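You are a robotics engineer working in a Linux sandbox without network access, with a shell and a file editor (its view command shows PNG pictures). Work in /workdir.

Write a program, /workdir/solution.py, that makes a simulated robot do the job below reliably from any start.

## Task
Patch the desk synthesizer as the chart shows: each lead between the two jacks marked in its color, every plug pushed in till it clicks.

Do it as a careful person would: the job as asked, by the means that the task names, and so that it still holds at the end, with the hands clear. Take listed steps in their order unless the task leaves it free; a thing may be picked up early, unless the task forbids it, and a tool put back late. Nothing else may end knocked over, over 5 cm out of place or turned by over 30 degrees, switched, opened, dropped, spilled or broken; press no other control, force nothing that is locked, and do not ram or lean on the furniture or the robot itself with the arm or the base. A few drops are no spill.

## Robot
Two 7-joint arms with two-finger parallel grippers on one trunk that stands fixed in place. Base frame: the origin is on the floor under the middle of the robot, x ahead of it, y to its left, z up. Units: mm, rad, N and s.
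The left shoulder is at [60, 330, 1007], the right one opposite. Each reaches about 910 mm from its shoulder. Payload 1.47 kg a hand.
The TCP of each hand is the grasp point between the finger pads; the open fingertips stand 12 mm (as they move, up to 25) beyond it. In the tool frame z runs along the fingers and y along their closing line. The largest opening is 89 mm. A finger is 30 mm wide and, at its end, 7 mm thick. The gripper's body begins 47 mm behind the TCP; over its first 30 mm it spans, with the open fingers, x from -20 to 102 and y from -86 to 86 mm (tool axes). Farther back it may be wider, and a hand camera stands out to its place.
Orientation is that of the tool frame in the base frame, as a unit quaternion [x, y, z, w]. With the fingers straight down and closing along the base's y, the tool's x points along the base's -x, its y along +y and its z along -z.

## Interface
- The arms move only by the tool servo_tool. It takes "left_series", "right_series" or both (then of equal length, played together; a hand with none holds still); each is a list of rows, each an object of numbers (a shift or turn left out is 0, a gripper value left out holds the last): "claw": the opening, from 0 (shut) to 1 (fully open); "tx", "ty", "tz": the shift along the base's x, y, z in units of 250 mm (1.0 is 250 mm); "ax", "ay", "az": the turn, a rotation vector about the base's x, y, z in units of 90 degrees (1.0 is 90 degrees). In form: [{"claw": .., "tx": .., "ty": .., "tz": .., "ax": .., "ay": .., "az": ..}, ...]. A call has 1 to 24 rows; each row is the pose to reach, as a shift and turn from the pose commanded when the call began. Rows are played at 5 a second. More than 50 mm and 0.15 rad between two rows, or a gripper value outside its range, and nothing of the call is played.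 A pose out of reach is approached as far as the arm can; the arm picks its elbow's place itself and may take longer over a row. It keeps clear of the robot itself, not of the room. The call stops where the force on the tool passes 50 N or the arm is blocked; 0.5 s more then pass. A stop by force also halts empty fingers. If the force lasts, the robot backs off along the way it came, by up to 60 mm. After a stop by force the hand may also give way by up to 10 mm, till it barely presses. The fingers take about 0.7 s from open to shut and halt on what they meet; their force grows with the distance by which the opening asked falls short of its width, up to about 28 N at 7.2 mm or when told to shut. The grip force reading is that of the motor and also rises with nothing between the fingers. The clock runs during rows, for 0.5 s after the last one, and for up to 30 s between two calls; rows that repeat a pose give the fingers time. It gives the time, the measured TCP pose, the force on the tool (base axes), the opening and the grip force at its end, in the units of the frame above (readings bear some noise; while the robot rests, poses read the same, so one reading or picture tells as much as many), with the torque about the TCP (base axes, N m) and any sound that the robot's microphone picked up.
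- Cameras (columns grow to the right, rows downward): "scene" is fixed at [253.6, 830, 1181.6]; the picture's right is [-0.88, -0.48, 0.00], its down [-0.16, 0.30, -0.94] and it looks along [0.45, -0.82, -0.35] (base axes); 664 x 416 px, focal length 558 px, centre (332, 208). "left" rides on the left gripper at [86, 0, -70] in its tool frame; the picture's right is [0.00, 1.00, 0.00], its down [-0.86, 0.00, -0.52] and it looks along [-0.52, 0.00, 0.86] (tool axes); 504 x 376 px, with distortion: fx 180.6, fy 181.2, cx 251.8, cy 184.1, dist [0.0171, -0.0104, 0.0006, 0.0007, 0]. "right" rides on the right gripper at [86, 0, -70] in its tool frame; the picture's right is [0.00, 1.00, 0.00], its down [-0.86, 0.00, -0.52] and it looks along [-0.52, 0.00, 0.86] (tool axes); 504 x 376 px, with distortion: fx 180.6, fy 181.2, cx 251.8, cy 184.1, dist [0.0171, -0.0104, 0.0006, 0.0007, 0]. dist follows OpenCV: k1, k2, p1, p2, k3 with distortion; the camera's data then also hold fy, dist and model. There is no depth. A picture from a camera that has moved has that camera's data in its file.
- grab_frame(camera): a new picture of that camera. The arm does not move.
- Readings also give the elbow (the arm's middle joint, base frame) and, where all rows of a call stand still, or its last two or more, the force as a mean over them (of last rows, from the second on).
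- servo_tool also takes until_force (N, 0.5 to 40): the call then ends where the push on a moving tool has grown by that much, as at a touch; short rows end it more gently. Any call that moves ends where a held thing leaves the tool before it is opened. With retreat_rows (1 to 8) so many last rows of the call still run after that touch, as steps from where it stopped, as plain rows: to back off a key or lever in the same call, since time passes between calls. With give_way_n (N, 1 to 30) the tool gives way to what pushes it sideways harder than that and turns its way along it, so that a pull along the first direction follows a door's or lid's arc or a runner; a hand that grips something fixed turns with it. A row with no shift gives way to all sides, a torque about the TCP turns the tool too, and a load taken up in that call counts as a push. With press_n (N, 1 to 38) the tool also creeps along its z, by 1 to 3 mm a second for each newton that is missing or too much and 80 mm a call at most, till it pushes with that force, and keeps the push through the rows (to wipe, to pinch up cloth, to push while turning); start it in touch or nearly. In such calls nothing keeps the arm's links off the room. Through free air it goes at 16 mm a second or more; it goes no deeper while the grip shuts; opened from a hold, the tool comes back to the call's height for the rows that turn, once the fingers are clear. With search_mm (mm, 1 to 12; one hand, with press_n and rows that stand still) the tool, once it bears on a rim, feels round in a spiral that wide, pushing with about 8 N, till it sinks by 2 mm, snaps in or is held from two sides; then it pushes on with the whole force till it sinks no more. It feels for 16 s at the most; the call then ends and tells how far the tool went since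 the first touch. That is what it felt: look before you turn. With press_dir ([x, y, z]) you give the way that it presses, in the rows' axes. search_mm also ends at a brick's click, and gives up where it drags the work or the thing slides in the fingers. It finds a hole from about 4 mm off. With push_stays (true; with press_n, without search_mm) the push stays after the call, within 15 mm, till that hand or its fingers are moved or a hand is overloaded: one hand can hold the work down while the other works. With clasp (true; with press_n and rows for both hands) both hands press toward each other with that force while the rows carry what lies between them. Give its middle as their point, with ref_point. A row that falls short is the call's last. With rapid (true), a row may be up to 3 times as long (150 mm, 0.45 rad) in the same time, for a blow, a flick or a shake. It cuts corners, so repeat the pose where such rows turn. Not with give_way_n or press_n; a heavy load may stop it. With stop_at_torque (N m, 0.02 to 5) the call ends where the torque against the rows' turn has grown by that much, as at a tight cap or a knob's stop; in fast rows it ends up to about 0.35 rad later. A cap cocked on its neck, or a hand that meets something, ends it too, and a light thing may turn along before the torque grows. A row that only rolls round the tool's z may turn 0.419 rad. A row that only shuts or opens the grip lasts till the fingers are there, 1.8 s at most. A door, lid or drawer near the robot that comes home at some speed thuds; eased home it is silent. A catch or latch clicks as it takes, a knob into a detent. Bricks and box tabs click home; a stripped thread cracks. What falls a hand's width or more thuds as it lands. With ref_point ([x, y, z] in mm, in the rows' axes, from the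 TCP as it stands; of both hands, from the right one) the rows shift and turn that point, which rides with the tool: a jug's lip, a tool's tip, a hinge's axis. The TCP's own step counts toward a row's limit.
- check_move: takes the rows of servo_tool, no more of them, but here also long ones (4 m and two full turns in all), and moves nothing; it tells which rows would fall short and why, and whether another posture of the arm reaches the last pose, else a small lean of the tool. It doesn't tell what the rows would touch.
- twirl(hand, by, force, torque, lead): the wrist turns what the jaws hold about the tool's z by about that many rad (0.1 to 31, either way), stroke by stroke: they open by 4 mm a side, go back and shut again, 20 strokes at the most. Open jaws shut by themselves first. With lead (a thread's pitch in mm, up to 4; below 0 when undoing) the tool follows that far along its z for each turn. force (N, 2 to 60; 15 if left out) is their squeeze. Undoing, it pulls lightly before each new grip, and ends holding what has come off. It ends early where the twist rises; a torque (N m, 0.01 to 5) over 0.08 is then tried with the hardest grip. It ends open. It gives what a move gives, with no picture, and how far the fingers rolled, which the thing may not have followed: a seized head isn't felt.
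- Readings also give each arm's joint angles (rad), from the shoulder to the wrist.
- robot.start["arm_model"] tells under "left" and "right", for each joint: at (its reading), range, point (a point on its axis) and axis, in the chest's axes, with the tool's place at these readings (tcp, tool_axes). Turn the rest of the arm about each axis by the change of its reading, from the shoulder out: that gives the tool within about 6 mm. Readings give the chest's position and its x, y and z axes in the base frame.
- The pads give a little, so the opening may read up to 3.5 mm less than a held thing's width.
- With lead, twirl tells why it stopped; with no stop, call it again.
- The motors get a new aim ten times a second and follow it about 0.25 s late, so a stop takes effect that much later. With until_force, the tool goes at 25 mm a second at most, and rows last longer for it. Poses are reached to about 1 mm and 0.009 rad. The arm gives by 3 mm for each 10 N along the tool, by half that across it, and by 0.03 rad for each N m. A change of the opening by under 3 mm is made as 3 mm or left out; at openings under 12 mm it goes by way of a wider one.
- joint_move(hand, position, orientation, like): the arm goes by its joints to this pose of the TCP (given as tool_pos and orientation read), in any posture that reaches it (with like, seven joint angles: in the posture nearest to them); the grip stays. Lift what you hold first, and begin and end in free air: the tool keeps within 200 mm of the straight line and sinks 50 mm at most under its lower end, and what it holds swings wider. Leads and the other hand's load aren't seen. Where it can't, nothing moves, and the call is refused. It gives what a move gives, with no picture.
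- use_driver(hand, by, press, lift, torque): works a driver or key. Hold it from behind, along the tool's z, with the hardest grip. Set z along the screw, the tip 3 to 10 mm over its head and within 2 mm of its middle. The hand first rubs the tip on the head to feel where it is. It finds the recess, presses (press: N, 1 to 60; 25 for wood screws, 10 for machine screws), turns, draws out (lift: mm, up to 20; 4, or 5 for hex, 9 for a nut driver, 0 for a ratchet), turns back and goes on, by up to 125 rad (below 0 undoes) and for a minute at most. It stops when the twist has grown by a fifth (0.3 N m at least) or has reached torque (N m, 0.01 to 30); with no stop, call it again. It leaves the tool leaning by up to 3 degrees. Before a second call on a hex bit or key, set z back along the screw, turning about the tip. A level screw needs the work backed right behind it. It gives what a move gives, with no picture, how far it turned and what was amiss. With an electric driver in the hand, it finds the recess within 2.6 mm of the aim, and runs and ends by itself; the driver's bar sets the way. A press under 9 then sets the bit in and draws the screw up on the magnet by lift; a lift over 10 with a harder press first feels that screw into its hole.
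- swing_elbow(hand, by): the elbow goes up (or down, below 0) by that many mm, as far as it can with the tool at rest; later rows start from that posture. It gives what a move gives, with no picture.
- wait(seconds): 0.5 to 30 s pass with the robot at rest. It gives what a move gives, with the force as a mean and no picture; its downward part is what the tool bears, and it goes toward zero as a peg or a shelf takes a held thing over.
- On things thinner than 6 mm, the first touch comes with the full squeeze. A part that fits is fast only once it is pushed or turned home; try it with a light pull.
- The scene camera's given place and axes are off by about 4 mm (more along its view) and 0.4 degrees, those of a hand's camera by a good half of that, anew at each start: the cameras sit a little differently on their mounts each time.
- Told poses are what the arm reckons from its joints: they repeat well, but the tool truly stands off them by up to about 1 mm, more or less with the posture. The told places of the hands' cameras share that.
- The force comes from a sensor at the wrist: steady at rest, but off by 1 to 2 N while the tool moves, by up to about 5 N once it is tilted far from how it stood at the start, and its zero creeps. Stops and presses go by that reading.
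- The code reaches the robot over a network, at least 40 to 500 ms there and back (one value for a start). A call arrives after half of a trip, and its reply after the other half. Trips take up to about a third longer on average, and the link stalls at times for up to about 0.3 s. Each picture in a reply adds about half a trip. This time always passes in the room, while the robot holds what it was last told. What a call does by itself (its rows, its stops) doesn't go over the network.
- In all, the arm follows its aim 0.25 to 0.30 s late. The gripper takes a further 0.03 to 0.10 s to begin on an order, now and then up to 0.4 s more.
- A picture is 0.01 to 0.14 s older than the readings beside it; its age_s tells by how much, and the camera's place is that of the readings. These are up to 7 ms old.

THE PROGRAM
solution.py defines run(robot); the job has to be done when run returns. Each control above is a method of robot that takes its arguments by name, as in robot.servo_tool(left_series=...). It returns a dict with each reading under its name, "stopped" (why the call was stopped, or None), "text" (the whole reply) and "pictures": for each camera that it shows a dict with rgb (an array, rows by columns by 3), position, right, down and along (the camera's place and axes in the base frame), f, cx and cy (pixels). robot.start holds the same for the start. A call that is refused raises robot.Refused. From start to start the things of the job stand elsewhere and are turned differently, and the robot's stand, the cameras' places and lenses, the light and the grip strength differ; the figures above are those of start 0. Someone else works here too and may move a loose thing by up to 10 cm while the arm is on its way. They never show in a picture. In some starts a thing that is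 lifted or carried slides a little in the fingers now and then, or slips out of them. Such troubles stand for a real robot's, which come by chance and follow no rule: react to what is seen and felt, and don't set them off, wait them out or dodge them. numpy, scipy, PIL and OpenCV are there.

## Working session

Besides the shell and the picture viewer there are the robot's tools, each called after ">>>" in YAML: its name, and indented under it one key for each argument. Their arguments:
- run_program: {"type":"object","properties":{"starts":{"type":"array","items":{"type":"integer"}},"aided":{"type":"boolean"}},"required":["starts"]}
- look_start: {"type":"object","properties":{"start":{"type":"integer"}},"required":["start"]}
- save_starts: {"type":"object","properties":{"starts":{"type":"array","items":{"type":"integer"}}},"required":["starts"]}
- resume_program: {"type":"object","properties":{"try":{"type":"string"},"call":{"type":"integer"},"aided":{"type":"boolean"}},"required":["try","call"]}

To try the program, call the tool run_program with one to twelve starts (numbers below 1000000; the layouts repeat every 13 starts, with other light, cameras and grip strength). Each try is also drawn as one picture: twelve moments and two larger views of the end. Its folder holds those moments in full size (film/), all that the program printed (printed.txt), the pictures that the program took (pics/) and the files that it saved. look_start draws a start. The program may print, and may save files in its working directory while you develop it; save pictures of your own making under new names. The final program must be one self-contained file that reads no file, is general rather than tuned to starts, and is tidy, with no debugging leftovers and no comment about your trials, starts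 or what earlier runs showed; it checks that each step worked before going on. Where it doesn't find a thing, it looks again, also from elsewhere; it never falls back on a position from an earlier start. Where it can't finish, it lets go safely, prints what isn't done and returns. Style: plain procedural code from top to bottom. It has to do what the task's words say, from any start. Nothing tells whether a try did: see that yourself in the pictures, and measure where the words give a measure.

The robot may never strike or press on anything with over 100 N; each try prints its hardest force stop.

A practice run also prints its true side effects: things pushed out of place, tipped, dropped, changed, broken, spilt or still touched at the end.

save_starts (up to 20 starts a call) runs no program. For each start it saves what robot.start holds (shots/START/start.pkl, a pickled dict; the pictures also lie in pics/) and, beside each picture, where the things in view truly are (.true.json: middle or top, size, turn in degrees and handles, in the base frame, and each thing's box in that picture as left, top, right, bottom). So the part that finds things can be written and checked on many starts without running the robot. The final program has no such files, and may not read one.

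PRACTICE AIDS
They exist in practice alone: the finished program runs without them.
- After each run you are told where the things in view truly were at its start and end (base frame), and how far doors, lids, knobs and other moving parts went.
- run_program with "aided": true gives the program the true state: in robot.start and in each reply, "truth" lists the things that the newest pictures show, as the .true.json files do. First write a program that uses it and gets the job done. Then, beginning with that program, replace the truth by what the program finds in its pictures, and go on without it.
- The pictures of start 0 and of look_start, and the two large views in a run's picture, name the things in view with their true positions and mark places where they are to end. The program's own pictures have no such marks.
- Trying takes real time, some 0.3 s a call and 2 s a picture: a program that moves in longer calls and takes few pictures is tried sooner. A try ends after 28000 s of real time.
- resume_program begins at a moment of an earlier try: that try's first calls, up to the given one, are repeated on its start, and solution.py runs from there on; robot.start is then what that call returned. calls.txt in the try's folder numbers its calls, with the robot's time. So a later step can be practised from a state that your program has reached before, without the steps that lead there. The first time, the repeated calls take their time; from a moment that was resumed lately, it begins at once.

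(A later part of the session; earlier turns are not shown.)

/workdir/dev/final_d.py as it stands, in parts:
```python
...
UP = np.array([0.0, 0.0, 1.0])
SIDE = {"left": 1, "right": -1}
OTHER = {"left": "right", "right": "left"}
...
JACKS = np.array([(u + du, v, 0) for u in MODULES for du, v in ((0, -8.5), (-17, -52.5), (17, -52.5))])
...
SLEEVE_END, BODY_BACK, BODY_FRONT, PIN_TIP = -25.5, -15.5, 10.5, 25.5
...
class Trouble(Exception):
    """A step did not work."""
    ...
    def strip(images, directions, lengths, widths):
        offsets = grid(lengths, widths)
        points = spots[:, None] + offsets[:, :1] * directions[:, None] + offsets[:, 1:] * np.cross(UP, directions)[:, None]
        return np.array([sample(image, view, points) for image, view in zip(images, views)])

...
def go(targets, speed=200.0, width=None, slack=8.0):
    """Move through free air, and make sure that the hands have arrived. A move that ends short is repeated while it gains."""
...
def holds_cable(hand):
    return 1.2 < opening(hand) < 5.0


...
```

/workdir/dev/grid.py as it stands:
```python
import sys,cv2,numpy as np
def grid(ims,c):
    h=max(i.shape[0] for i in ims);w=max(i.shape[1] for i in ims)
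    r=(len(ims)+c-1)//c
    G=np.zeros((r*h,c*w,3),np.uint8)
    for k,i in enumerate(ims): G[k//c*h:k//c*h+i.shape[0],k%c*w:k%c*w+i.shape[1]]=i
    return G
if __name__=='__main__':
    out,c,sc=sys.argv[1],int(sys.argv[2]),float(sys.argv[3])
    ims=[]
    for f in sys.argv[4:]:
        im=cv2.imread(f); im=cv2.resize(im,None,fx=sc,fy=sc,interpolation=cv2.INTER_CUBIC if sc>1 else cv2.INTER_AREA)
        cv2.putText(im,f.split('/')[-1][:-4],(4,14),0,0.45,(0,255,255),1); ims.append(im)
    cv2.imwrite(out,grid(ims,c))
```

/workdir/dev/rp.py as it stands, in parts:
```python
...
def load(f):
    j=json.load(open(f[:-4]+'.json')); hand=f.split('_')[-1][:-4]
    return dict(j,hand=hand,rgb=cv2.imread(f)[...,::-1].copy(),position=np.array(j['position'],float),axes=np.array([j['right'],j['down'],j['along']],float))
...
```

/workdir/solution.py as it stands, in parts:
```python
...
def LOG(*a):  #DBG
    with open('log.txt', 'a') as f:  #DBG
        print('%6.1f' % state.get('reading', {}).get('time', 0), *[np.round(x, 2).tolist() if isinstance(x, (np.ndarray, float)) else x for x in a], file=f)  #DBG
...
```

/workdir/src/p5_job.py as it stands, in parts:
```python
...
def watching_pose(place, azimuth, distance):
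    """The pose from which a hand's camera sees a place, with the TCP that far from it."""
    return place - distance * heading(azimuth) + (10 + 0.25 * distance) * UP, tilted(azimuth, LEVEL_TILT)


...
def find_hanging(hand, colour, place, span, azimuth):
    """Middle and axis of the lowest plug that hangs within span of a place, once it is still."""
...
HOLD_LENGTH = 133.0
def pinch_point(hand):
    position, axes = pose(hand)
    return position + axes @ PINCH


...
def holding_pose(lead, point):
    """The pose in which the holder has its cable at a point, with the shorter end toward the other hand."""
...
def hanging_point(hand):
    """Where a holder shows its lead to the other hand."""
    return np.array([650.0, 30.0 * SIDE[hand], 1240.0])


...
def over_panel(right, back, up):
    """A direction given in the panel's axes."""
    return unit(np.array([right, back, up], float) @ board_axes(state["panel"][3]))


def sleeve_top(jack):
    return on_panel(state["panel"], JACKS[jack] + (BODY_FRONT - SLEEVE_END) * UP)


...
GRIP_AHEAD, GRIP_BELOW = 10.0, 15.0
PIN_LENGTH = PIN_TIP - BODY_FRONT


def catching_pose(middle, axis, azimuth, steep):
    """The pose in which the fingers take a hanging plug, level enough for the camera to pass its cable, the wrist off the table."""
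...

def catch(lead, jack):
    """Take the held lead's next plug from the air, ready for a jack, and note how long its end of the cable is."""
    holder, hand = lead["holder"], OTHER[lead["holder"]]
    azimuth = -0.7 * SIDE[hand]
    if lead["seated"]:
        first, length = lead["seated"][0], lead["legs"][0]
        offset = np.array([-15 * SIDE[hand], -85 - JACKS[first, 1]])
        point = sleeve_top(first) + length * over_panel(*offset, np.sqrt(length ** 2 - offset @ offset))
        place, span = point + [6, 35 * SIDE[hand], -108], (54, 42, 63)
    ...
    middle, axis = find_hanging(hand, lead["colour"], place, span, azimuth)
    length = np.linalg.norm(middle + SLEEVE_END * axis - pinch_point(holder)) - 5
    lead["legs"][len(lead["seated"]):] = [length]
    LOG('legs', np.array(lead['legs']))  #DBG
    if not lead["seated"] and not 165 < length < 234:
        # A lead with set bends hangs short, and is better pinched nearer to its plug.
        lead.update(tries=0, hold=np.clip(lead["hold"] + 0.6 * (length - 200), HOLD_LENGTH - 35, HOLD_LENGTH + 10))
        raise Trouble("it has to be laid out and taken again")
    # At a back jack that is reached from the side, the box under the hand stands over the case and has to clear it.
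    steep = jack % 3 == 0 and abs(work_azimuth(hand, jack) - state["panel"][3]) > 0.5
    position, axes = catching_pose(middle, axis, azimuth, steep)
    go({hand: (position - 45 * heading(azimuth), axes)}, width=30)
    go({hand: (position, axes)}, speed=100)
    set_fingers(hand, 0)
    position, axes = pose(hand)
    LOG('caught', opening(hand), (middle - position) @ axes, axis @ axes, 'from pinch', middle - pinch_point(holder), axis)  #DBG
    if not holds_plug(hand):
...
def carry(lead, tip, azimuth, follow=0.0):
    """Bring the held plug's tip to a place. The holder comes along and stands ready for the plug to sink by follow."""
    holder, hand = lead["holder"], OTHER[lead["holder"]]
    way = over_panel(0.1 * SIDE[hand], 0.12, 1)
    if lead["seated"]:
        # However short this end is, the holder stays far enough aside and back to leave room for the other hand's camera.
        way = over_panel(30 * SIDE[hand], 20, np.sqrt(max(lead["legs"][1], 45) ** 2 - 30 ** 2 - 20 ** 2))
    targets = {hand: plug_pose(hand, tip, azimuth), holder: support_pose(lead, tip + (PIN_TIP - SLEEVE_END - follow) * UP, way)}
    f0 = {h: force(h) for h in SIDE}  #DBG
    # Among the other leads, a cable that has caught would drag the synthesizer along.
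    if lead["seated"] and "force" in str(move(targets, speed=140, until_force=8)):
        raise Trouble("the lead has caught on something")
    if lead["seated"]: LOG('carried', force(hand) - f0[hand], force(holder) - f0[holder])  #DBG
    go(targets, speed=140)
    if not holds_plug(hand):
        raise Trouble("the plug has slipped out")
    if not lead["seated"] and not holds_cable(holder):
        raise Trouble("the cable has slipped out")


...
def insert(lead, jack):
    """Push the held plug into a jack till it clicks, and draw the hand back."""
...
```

```bash
cd /workdir; cp dev/final_c.py solution.py; for s in 203 229 242 255; do echo == $s; grep -h 'hold left red\|legs\|TROUBLE\|put down\|hanging red\| near0\|picked\|lifted' runs/053_start$s/log.txt | awk '/hold left red/{on=1} on' | awk '/hold left red/{h=$0; next} {if(h){print h; h=""} print}' | cut -c1-125 | awk '/hanging/{g=$0;next} {if(g){print g; g=""} print}' | grep -v 'lifted\|put down' | head -44 | awk '/legs \[[0-9.]*, /{print; exit} {print}'; done; python - <<'E'
import glob,re,numpy as np
F=[]
for f in glob.glob('/workdir/runs/053*/log.txt'):
    for l in open(f):
        if 'carried' in l: F.append([float(x) for x in re.findall(r'-?\d+\.\d*',l.split('carried')[1])])
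F=np.array(F); print(len(F), np.percentile(np.linalg.norm(F[:,:3],axis=1),[50,95,100]), np.percentile(np.linalg.norm(F[:,3:],axis=1),[50,95,100]))
E
```

```text
== 203
 444.8 hold left red 0.58 128.54 102.55 24.0 1 False [732.0, 184.0, 741.94] [0.42, -0.91, 0.0]
 452.9 near0 22 0.7
 458.5 picked 2.9
 487.1 hanging red [655.77, 34.72, 1070.22] [0.03, 0.62, -0.79] 0.07 [8.37, 8.89, -15.39]
 487.1 legs [145.65]
 487.1 TROUBLE red it has to be laid out and taken again 2.9 70.1
 535.3 hold left red 0.97 100.46 192.38 4.0 1 False [610.0, 290.0, 741.96] [0.09, -1.0, 0.0]
 544.3 near0 99 1.0
 549.8 picked 3.2
 590.6 hanging red [654.3, 60.51, 1095.75] [0.13, 0.59, -0.79] 0.02 [-8.6, -11.78, 13.92]
 590.6 legs [119.85]
 590.6 TROUBLE red it has to be laid out and taken again 3.2 70.1
 642.7 hold left red 0.77 98.93 169.84 4.0 1 False [550.0, 256.0, 741.96] [0.17, -0.98, 0.0]
 651.5 near0 190 0.63
 659.8 picked 0.0
 662.6 TROUBLE red the fingers missed the cable 16.0 88.3
 667.4 hold left red 0.26 117.21 213.83 4.0 1 False [518.0, 290.0, 741.96] [0.97, -0.26, 0.0]
 674.0 near0 145 0.77
 682.9 picked 0.0
 685.7 TROUBLE red the fingers missed the cable 16.0 88.3
 693.4 hold left red 0.33 86.15 154.62 4.0 1 False [556.0, 242.0, 741.96] [0.42, -0.91, 0.0]
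 701.7 near0 120 0.33
 707.1 picked 0.0
 709.9 TROUBLE red the fingers missed the cable 16.0 88.3
 719.4 hold left red 0.18 87.34 185.52 4.0 -1 False [548.0, 272.0, 741.96] [0.09, -1.0, 0.0]
 728.4 near0 205 0.84
 736.7 picked 13.4
 739.8 TROUBLE red the fingers missed the cable 16.6 88.3
 744.4 hold left red 0.12 64.37 186.99 4.0 1 False [570.0, 280.0, 741.96] [1.0, -0.09, 0.0]
 751.0 near0 116 0.99
 756.4 picked 3.2
 765.4 TROUBLE red it has to be laid out and taken again 3.2 88.3
 809.3 hold left red 0.99 97.91 191.37 4.0 1 False [660.0, 284.0, 741.95] [1.0, -0.09, 0.0]
 815.9 near0 96 1.0
 821.3 picked 3.2
 848.6 hanging red [645.29, 75.84, 1064.35] [-0.18, 0.61, -0.77] 0.04 [-12.43, -6.71, 14.72]
 848.6 legs [153.89]
 848.6 TROUBLE red it has to be laid out and taken again 3.2 70.1
 900.3 hold left red 0.39 95.63 196.16 4.0 1 False [550.0, 284.0, 741.94] [-0.09, -1.0, -0.0]
 909.6 near0 175 0.95
 915.1 picked 3.2
 941.1 hanging red [643.47, 74.58, 1057.33] [-0.16, 0.59, -0.79] 0.02 [-3.64, -9.57, 14.98]
 941.1 legs [160.33]
 941.1 TROUBLE red it has to be laid out and taken again 3.2 69.4
== 229
 566.6 hold left red 0.55 127.87 102.47 24.0 1 False [732.0, 184.0, 741.95] [0.42, -0.91, 0.0]
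 576.9 near0 10 0.56
 584.1 picked 2.8
 617.8 hanging red [654.73, 38.38, 1075.32] [-0.03, 0.63, -0.78] 0.03 [-9.01, -11.31, 14.88]
 617.8 legs [140.98]
 617.8 TROUBLE red it has to be laid out and taken again 2.8 69.9
 675.6 hold left red 0.87 102.64 188.45 4.0 1 False [610.0, 286.0, 741.96] [0.09, -1.0, 0.0]
 687.1 near0 89 1.0
 694.1 picked 2.8
 724.8 hanging red [661.58, 58.18, 1087.68] [0.02, 0.57, -0.82] 0.01 [-11.43, -8.74, 15.51]
 724.8 legs [127.37]
 724.8 TROUBLE red it has to be laid out and taken again 2.8 69.7
 786.8 hold left red 0.76 97.88 166.56 4.0 1 False [556.0, 254.0, 741.96] [0.17, -0.98, 0.0]
 798.0 near0 125 0.44
 805.0 picked 3.2
 835.5 hanging red [661.19, 64.8, 1051.74] [0.13, 0.56, -0.82] 0.02 [-11.08, -8.1, 14.32]
 835.5 legs [163.78]
 835.5 TROUBLE red it has to be laid out and taken again 3.2 69.9
 892.8 hold left red 0.29 89.07 204.32 4.0 -1 False [558.0, 294.0, 741.96] [0.5, 0.87, 0.0]
 902.9 near0 100 0.85
 909.8 picked 3.7
 950.3 hanging red [648.12, 64.6, 1088.19] [-0.03, 0.58, -0.81] 0.02 [-2.42, -11.07, 15.08]
 950.3 legs [127.57]
 950.3 TROUBLE red it has to be laid out and taken again 3.7 69.7
1012.2 hold left red 0.51 99.44 154.49 4.0 1 False [554.0, 240.0, 741.96] [0.26, -0.97, 0.0]
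1023.0 near0 118 0.33
1030.1 picked 0.0
1033.5 TROUBLE red the fingers missed the cable 16.1 88.8
1041.6 hold left red 0.29 104.25 216.99 4.0 1 False [526.0, 296.0, 741.96] [0.91, -0.42, 0.0]
1050.8 near0 214 0.73
1061.0 picked 0.0
1064.3 TROUBLE red the fingers missed the cable 16.1 88.8
1074.4 hold left red 0.33 85.93 170.09 4.0 -1 False [552.0, 256.0, 741.96] [0.0, -1.0, 0.0]
1085.3 near0 146 0.79
1094.8 picked 0.0
1098.1 TROUBLE red the fingers missed the cable 16.1 88.8
1104.2 hold left red 0.16 106.46 233.8 4.0 1 False [542.0, 320.0, 741.96] [0.71, -0.71, 0.0]
1113.7 near0 135 0.63
1120.4 picked 13.6
1123.5 TROUBLE red the fingers missed the cable 16.3 88.8
1123.5 TROUBLE fatal the fingers missed the cable
== 242
 461.6 hold left red 0.64 128.87 99.52 24.0 1 False [732.0, 180.0, 741.92] [0.42, -0.91, 0.0]
 470.3 near0 17 0.66
 476.0 picked 2.4
 505.6 hanging red [661.74, 32.36, 1066.59] [0.11, 0.59, -0.8] 0.06 [3.01, -1.85, 0.99]
 505.6 legs [149.09]
 505.6 TROUBLE red it has to be laid out and taken again 2.4 70.0
 554.9 hold left red 0.97 102.05 147.41 4.0 1 False [592.0, 242.0, 741.92] [0.71, -0.71, 0.0]
 562.8 near0 85 1.0
 568.4 picked 3.2
 594.4 hanging red [657.99, 57.29, 1031.33] [0.06, 0.59, -0.81] 0.04 [8.61, 9.76, -15.01]
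 594.4 legs [184.65]
 640.4 hanging red [616.5, 8.25, 933.11] [0.01, 0.31, -0.95] 0.04 [0.41, 0.32, 2.49]
 640.4 legs [184.65, 67.87]
== 255
 486.8 hold left red 0.73 132.54 99.96 24.0 1 False [732.0, 182.0, 742.06] [0.42, -0.91, 0.0]
 494.8 near0 27 0.77
 500.3 picked 3.2
 528.6 hanging red [655.3, 38.86, 1069.61] [-0.07, 0.61, -0.79] 0.05 [10.88, 11.9, -16.9]
 528.6 legs [146.62]
 528.6 TROUBLE red it has to be laid out and taken again 3.2 69.9
 576.8 hold left red 0.96 102.03 177.82 4.0 1 False [610.0, 276.0, 741.95] [0.17, -0.98, 0.0]
 585.5 near0 88 1.0
 591.0 picked 3.2
 616.6 hanging red [635.89, 57.4, 1011.56] [0.12, -0.62, -0.78] 0.07 [3.99, -10.3, -14.0]
 616.6 legs [208.76]
 666.2 hanging red [633.09, 28.43, 973.32] [0.13, 0.39, -0.91] 0.02 [2.64, 0.07, 2.01]
 666.2 legs [208.76, 51.06]
84 [0.44126082 3.4514123  5.32353266] [0.56108941 2.93235404 6.04896685]
```

```bash
cd /workdir && grep -h 'hanging' runs/053_start203/log.txt | awk '$1>470 && $1<850' | cut -c1-120; python - <<'E'
import sys,glob,pickle,cv2,numpy as np
sys.path.insert(0,'/workdir/dev')
from grid import grid
ims=[]
for d,lo,hi in (('203',0,999),):
    fs=sorted(glob.glob(f'/workdir/runs/053_start{d}/*far_red.pkl'))
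    for f in fs[:12]:
        v=pickle.load(open(f,'rb')); im=cv2.resize(v['rgb'][:260,110:400,::-1],None,fx=1.4,fy=1.4,interpolation=cv2.INTER_CUBIC); cv2.putText(im,f.split('/')[-1],(4,14),0,.5,(0,255,255)); ims.append(im)
cv2.imwrite('/workdir/v/a.png',grid(ims,4))
E
```

```text
 480.0 hanging red [656.4, 34.83, 1070.61] [0.04, 0.63, -0.78] 0.06 [-0.6, -2.17, 2.61]
 480.0 hanging red [673.36, 40.33, 1064.03] [-0.48, 0.55, -0.68] 0.29 [-10.64, 0.33, -0.97]
 487.1 hanging red [656.06, 35.0, 1069.86] [0.03, 0.63, -0.78] 0.02 [2.66, -2.84, 2.25]
 487.1 hanging red [655.77, 34.72, 1070.22] [0.03, 0.62, -0.79] 0.07 [8.37, 8.89, -15.39]
 576.5 hanging red [654.4, 60.77, 1096.55] [0.1, 0.62, -0.77] 0.03 [-5.6, -12.23, 10.55]
 583.8 hanging red [653.9, 60.29, 1096.84] [0.08, 0.62, -0.78] 0.04 [-0.1, -3.71, 1.84]
 590.6 hanging red [654.3, 60.52, 1095.75] [0.12, 0.6, -0.79] 0.03 [3.4, 0.23, -1.08]
 590.6 hanging red [654.3, 60.51, 1095.75] [0.13, 0.59, -0.79] 0.02 [-8.6, -11.78, 13.92]
 841.5 hanging red [645.72, 76.55, 1064.63] [-0.14, 0.66, -0.74] 0.04 [-2.28, -5.45, 5.63]
 841.5 hanging red [645.78, 76.47, 1064.68] [-0.19, 0.63, -0.75] 0.06 [3.78, 9.47, -9.32]
 848.6 hanging red [645.34, 75.96, 1064.26] [-0.22, 0.61, -0.76] 0.02 [2.62, -0.58, -0.37]
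 848.6 hanging red [645.29, 75.84, 1064.35] [-0.18, 0.61, -0.77] 0.04 [-12.43, -6.71, 14.72]
```

View /workdir/v/a.png

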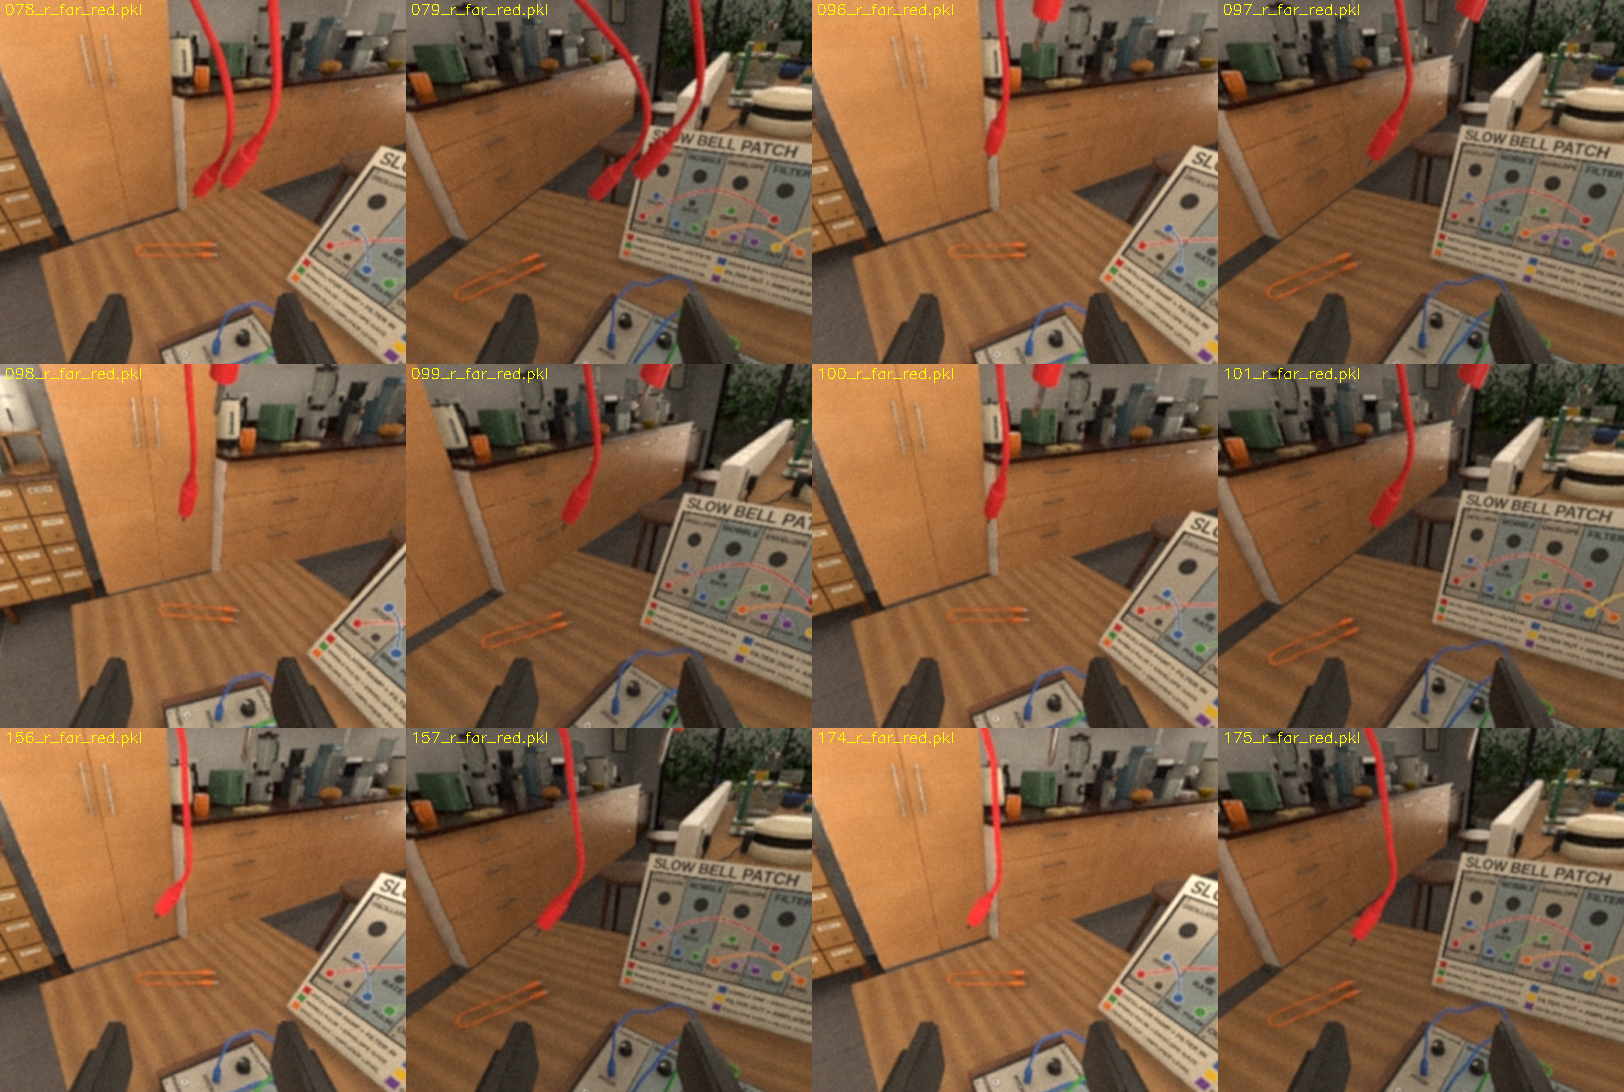

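```bash
cd /workdir && python - <<'E'
import sys,glob,pickle,cv2,numpy as np
sys.path.insert(0,'/workdir/dev')
from grid import grid
ims=[]
for d in ('203','229'):
    fs=sorted(glob.glob(f'/workdir/runs/053_start{d}/*.pkl'))
    k=0
    for i,f in enumerate(fs):
        if 'up_red' in f and k<4:
            k+=1
            tr=[g for g in fs[i:] if 'trouble' in g][:2]
            for g in [fs[i-1],f]+tr[1:]:
                v=pickle.load(open(g,'rb')); im=cv2.resize(v['rgb'][:340,110:400,::-1],None,fx=0.95,fy=0.95,interpolation=cv2.INTER_CUBIC); cv2.putText(im,d+' '+g.split('/')[-1],(4,14),0,.45,(0,255,255)); ims.append(im)
cv2.imwrite('/workdir/v/a.png',grid(ims,6))
E
```

```text
(no output)
```

View /workdir/v/a.png

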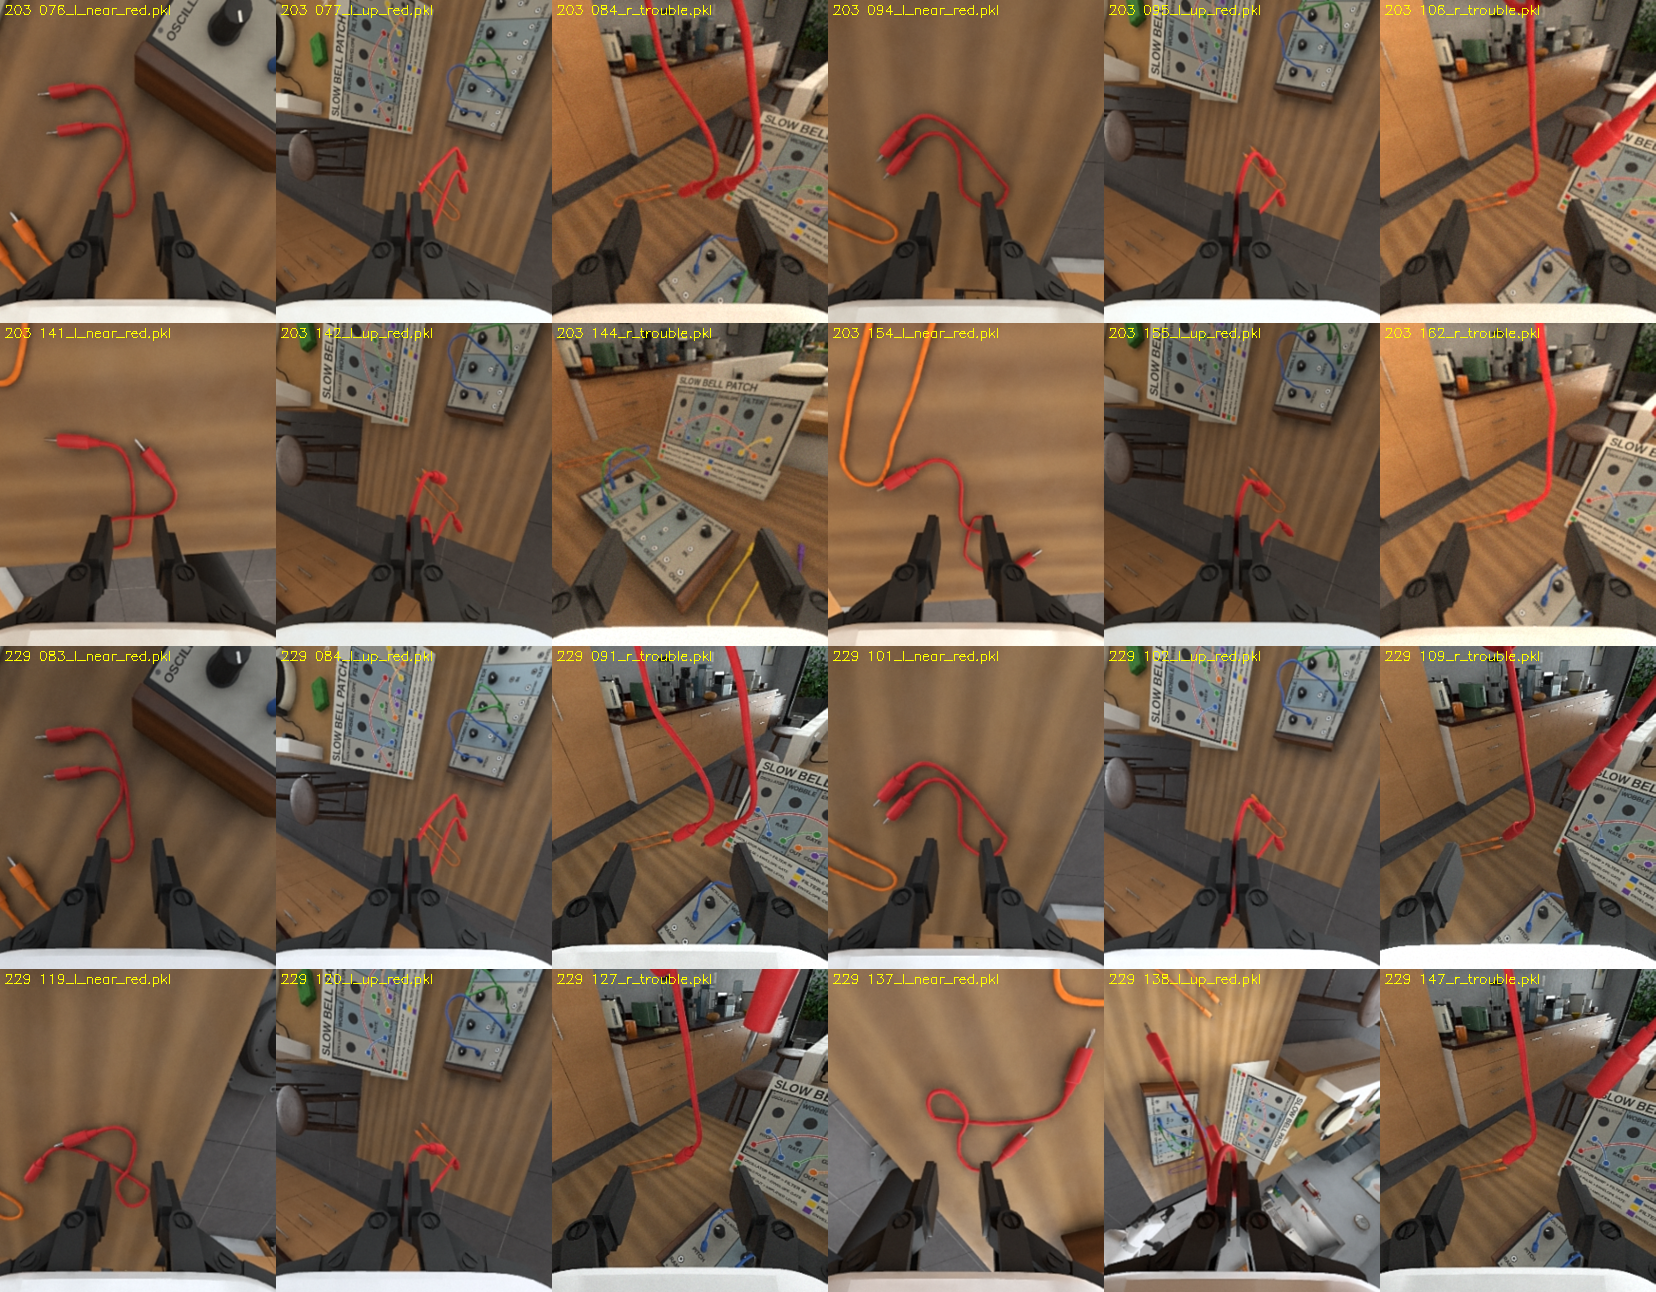

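```bash
cd /workdir && grep -h 'hanging red\|legs\|TROUBLE\|look.*red' runs/053_start228/log.txt | awk '/hanging red/{on=1} on' | cut -c1-120 | grep -v look | head -40; python - <<'E'
import sys,glob,pickle,cv2,numpy as np
sys.path.insert(0,'/workdir/dev')
from grid import grid
ims=[]
fs=sorted(glob.glob(f'/workdir/runs/053_start228/*_red.pkl'))
fs=[f for f in fs if 'far' in f or 'close' in f][5:]
for f in fs[:10]+fs[-5:]:
    v=pickle.load(open(f,'rb')); im=cv2.resize(v['rgb'][:260,110:400,::-1],None,fx=1.15,fy=1.15,interpolation=cv2.INTER_CUBIC); cv2.putText(im,f.split('/')[-1],(4,14),0,.5,(0,255,255)); ims.append(im)
cv2.imwrite('/workdir/v/a.png',grid(ims,5))
E
```

```text
 650.5 hanging red [635.8, 45.29, 1017.11] [0.06, -0.06, -1.0] 0.03 [-0.2, -0.71, 6.11]
 650.5 hanging red [635.74, 45.27, 1017.17] [0.04, -0.06, -1.0] 0.03 [5.74, 5.27, -14.83]
 657.4 hanging red [635.99, 45.02, 1017.09] [0.02, -0.09, -1.0] 0.03 [0.19, -0.28, 5.97]
 657.4 hanging red [636.07, 45.07, 1016.99] [0.03, -0.07, -1.0] 0.03 [6.27, 2.78, -15.12]
 657.4 legs [193.59]
 692.1 hanging red [632.28, 93.78, 930.96] [0.17, -0.08, -0.98] 0.03 [-2.03, -1.2, 4.05]
 692.1 hanging red [632.34, 93.82, 930.95] [0.17, -0.1, -0.98] 0.04 [10.02, 4.83, -13.96]
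 699.1 hanging red [631.93, 93.83, 931.19] [0.19, -0.04, -0.98] 0.03 [-0.35, 0.05, 6.23]
 699.1 hanging red [631.83, 93.54, 931.6] [0.17, -0.09, -0.98] 0.05 [5.54, 2.76, -14.36]
 699.1 legs [193.59, 77.84]
 810.9 legs [203.37]
 851.6 legs [203.37, 90.37]
 946.9 legs [200.23]
 987.1 legs [200.23, 92.76]
1092.1 legs [198.95]
1136.3 legs [198.95, 96.88]
```

View /workdir/v/a.png

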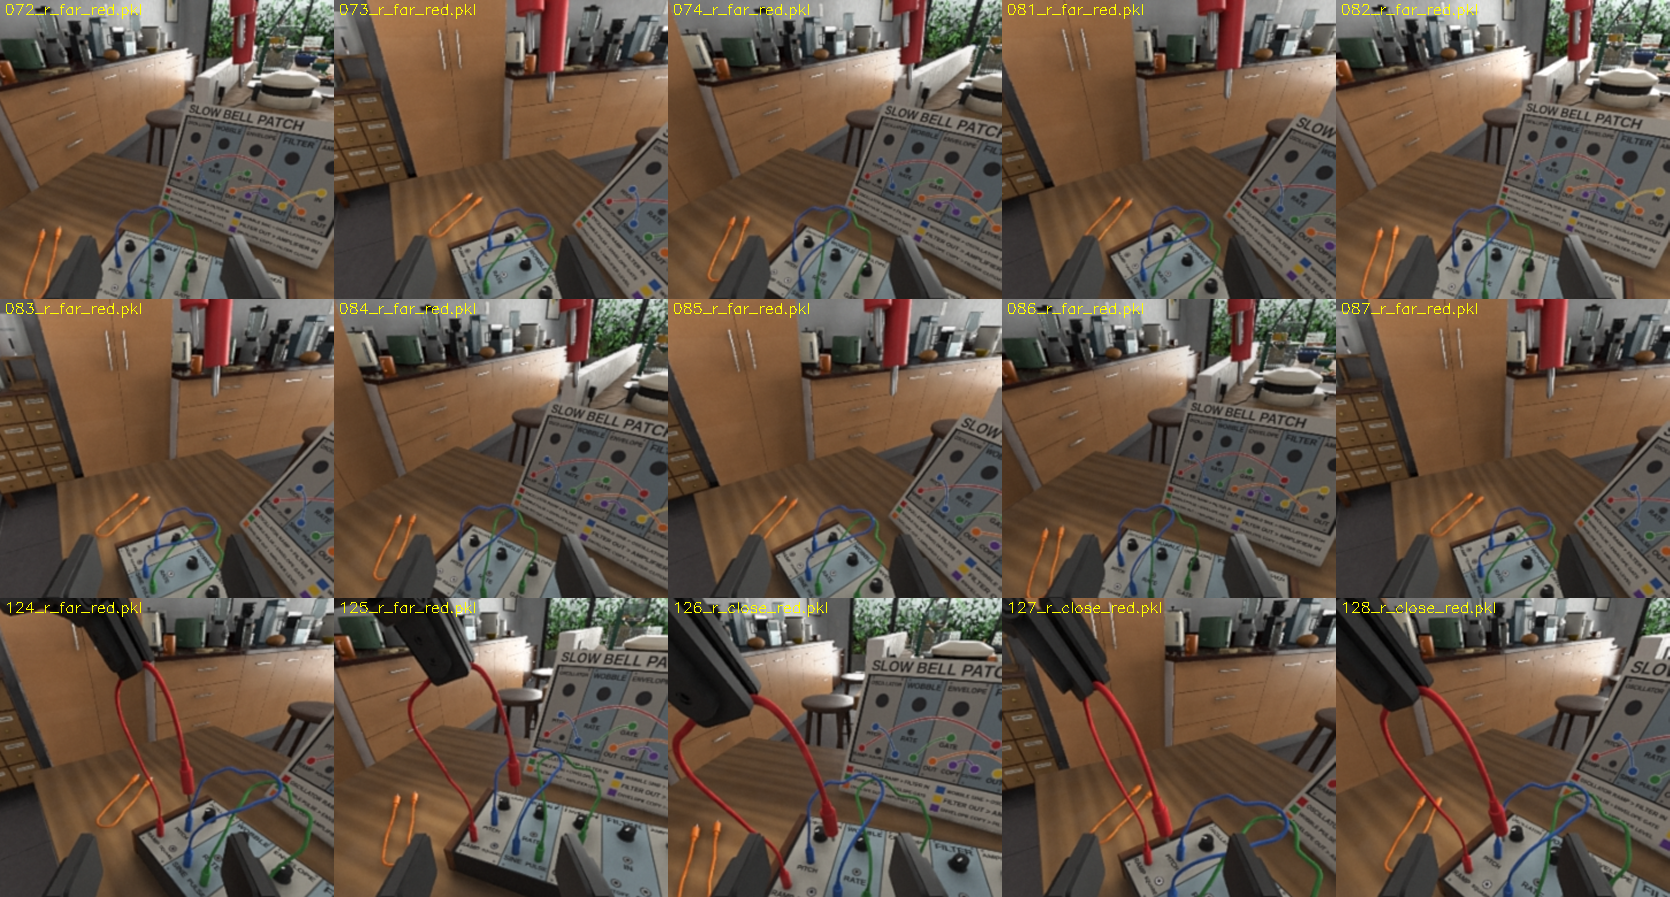

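```bash
cd /workdir && python - <<'E'
f='src/p5_job.py'
s=open(f).read()
i=s.index('def catch(lead, jack):'); j=s.index("    # At a back jack that is reached from the side")
s=s[:i]+'''def find_end(lead, point, offset, span):
    """Hold a lead at a point and find the plug that hangs at an offset from it. Gives its middle, its axis and its end's length."""
    holder, hand = lead["holder"], OTHER[lead["holder"]]
    azimuth = -CATCH_SWING * SIDE[hand]
    go({holder: holding_pose(lead, point), hand: watching_pose(point + offset, azimuth + 0.3, 115)}, speed=140)
    if not holds_cable(holder):
        raise Trouble("the cable has slipped out")
    middle, axis = find_hanging(hand, lead["colour"], point + offset, span, azimuth)
    return middle, axis, np.linalg.norm(middle + SLEEVE_END * axis - pinch_point(holder)) - 5


def find_long_end(lead):
    """The first plug, as find_end gives it. Its end must be long enough for the second plug to hang free once it is seated."""
    holder, point = lead["holder"], hanging_point(lead["holder"])
    go({holder: holding_pose(lead, point)}, speed=160)
    middle, axis, length = find_end(lead, point, -223 * UP, (80, 80, 60))
    tries, lead["tries"], lead["bent"] = lead["tries"], 0, length < 165
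    LOG('long', length)  #DBG
    if 110 < length < 165:
        # Set bends make an end hang short. It can be drawn out to what the other end leaves of the cable.
        lead["hold"] = max(lead["hold"] - 18, HOLD_LENGTH - 30)
        length = max(length, 270 - find_end(lead, point - 90 * UP, [6, -35 * SIDE[holder], -95], (54, 42, 30))[2])
        middle, axis, _ = find_end(lead, point - 90 * UP, middle - point, (30, 30, 24))
    if not 165 < length < 234:
        raise Trouble("it has to be laid out and taken again")
    lead["tries"] = tries
    return middle, axis, length


def find_short_end(lead):
    """The second plug, as find_end gives it, hanging over the panel's front edge."""
    first, length, side = lead["seated"][0], lead["legs"][0], SIDE[lead["holder"]]
    offset = np.array([15 * side, -85 - JACKS[first, 1]])
    point = sleeve_top(first) + length * over_panel(*offset, np.sqrt(length ** 2 - offset @ offset))
    return find_end(lead, point, [6, -35 * side, -108], (54, 42, 63))


def catch(lead, jack):
    """Take the held lead's next plug from the air, ready for a jack, and note how long its end of the cable is."""
    hand = OTHER[lead["holder"]]
    holder = lead["holder"]  #DBG
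    azimuth = -CATCH_SWING * SIDE[hand]
    middle, axis, length = find_short_end(lead) if lead["seated"] else find_long_end(lead)
    lead["legs"][len(lead["seated"]):] = [length]
    LOG('legs', np.array(lead['legs']))  #DBG
'''+s[j:]
def sub(a,b):
    global s
    assert s.count(a)==1,(a,s.count(a)); s=s.replace(a,b)
sub('''PIN_LENGTH = PIN_TIP - BODY_FRONT
''','''PIN_LENGTH = PIN_TIP - BODY_FRONT
# How far a hand points inward to catch a plug.
CATCH_SWING = 0.7
''')
sub('''    # Among the other leads, a cable that has caught would drag the synthesizer along.
    if lead["seated"] and "force" in''','''    # A cable that has caught among the other leads would drag the synthesizer along, and a bent one may not draw out.
    if (lead["seated"] or lead["bent"]) and "force" in''')
sub('''    if lead["seated"]: LOG('carried\'''','''    if lead["seated"] or lead["bent"]: LOG('carried\'''')
open(f,'w').write(s)
E
python dev/strip.py; cp solution.py dev/final_d.py; sh dev/build.sh; grep -h -B6 'carried' runs/053*/log.txt | grep 'legs\|carried' | python -c "
import sys,re,numpy as np
L=''
for l in sys.stdin:
    if 'legs' in l: L=l.strip()
    else:
        f=np.array([float(x) for x in re.findall(r'-?\d+\.\d*',l.split('carried')[1])])
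        if abs(f).max()>2: print(L,f)
"
```

```text
1197 lines; longest 139
242.4 legs [211.1, 70.81] [ 1.5 -0.1  2.2 -1.2 -0.1 -1.9]
242.4 legs [211.1, 70.81] [-1.9 -0.3 -3.6  1.4  0.2  4. ]
324.9 legs [205.46, 73.05] [ 1.1 -0.2  2.3 -0.9  0.1 -1.7]
324.9 legs [205.46, 73.05] [-1.9 -0.4 -4.5  1.8 -0.2  4.5]
243.3 legs [211.06, 68.13] [ 1.8  0.7  3.3 -1.6  0.  -2.6]
243.3 legs [211.06, 68.13] [-2.3  0.1 -4.8  2.5  0.3  5.5]
269.9 legs [203.3, 75.63] [-1.6 -0.3 -3.2  1.6  0.   3.4]
```

```bash
cd /workdir && ls && wc -l src/*.py solution.py && cat dev/build.sh && cat dev/strip.py
```

```text
dev
pics
runs
shots
solution.py
src
src_v1
src_v2
src_v3
src_v4
src_v5
src_v6
src_v7
start0
sv
v
    96 src/p0_head.py
    84 src/p1_cam.py
   136 src/p2_panel.py
   164 src/p3_plug.py
   157 src/p4_move.py
   652 src/p5_job.py
  1289 solution.py
  2578 total
cd /workdir; cat src/p*.py > solution.py; python -c "import ast;ast.parse(open('solution.py').read())"
import re, glob, ast
text = "".join(open(f).read() for f in sorted(glob.glob('/workdir/src/p*.py')))
text = "\n".join(l for l in text.split("\n") if not l.rstrip().endswith("#DBG"))
text = text.replace("#FINAL ", "")
subs = [
 ("def look(hand, tag=''):", "def look(hand):"),
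 ("def look_from(hand, position, axes, width=None, tag=''):", "def look_from(hand, position, axes, width=None):"),
 ("return look(hand, tag)", "return look(hand)"),
 ("look(hand, 'table')", "look(hand)"),
 (", 89, 'front')", ", 89)"), (", 89, 'panel')", ", 89)"), (", 89, 'sv')", ", 89)"),
 ("def watch(hand, place, azimuth, distance, tag=''):", "def watch(hand, place, azimuth, distance):"),
 (", 70, tag)", ", 70)"),
 (", 115, 'far_' + colour)", ", 115)"), (", 65, 'close_' + colour)", ", 65)"),
 (", axes, None, 'near_' + colour)", ", axes)"),
 ("look(hand, 'above_' + lead['colour'])", "look(hand)"),
]
for a, b in subs:
    assert text.count(a) == 1, (a, text.count(a))
    text = text.replace(a, b)
text = re.sub(r"\n{4,}", "\n\n\n", text)
tree = ast.parse(text)
assert "DBG" not in text and "LOG" not in text and "tag" not in re.findall(r"\w+", text) and "truth" not in text
open('/workdir/solution.py', 'w').write(text)

# unused names
used = {n.id for n in ast.walk(tree) if isinstance(n, ast.Name) and isinstance(n.ctx, ast.Load)}
for node in tree.body:
    if isinstance(node, (ast.FunctionDef, ast.ClassDef)) and node.name not in used and node.name != 'run': print('unused def', node.name)
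    if isinstance(node, ast.Assign):
        for n in ast.walk(node):
            if isinstance(n, ast.Name) and isinstance(n.ctx, ast.Store) and n.id not in used: print('unused const', n.id)
    if isinstance(node, (ast.Import, ast.ImportFrom)):
        for a in node.names:
            if (a.asname or a.name) not in used: print('unused import', a.name)
    if isinstance(node, ast.FunctionDef):
        loads = {n.id for n in ast.walk(node) if isinstance(n, ast.Name) and isinstance(n.ctx, ast.Load)}
        stores = {n.id for n in ast.walk(node) if isinstance(n, ast.Name) and isinstance(n.ctx, ast.Store)} | {a.arg for a in ast.walk(node) if isinstance(a, ast.arg)}
        for s in stores - loads - {'_'}: print('unused local', node.name, s)
print(len(text.split("\n")), 'lines; longest', max(map(len, text.split("\n"))))
```

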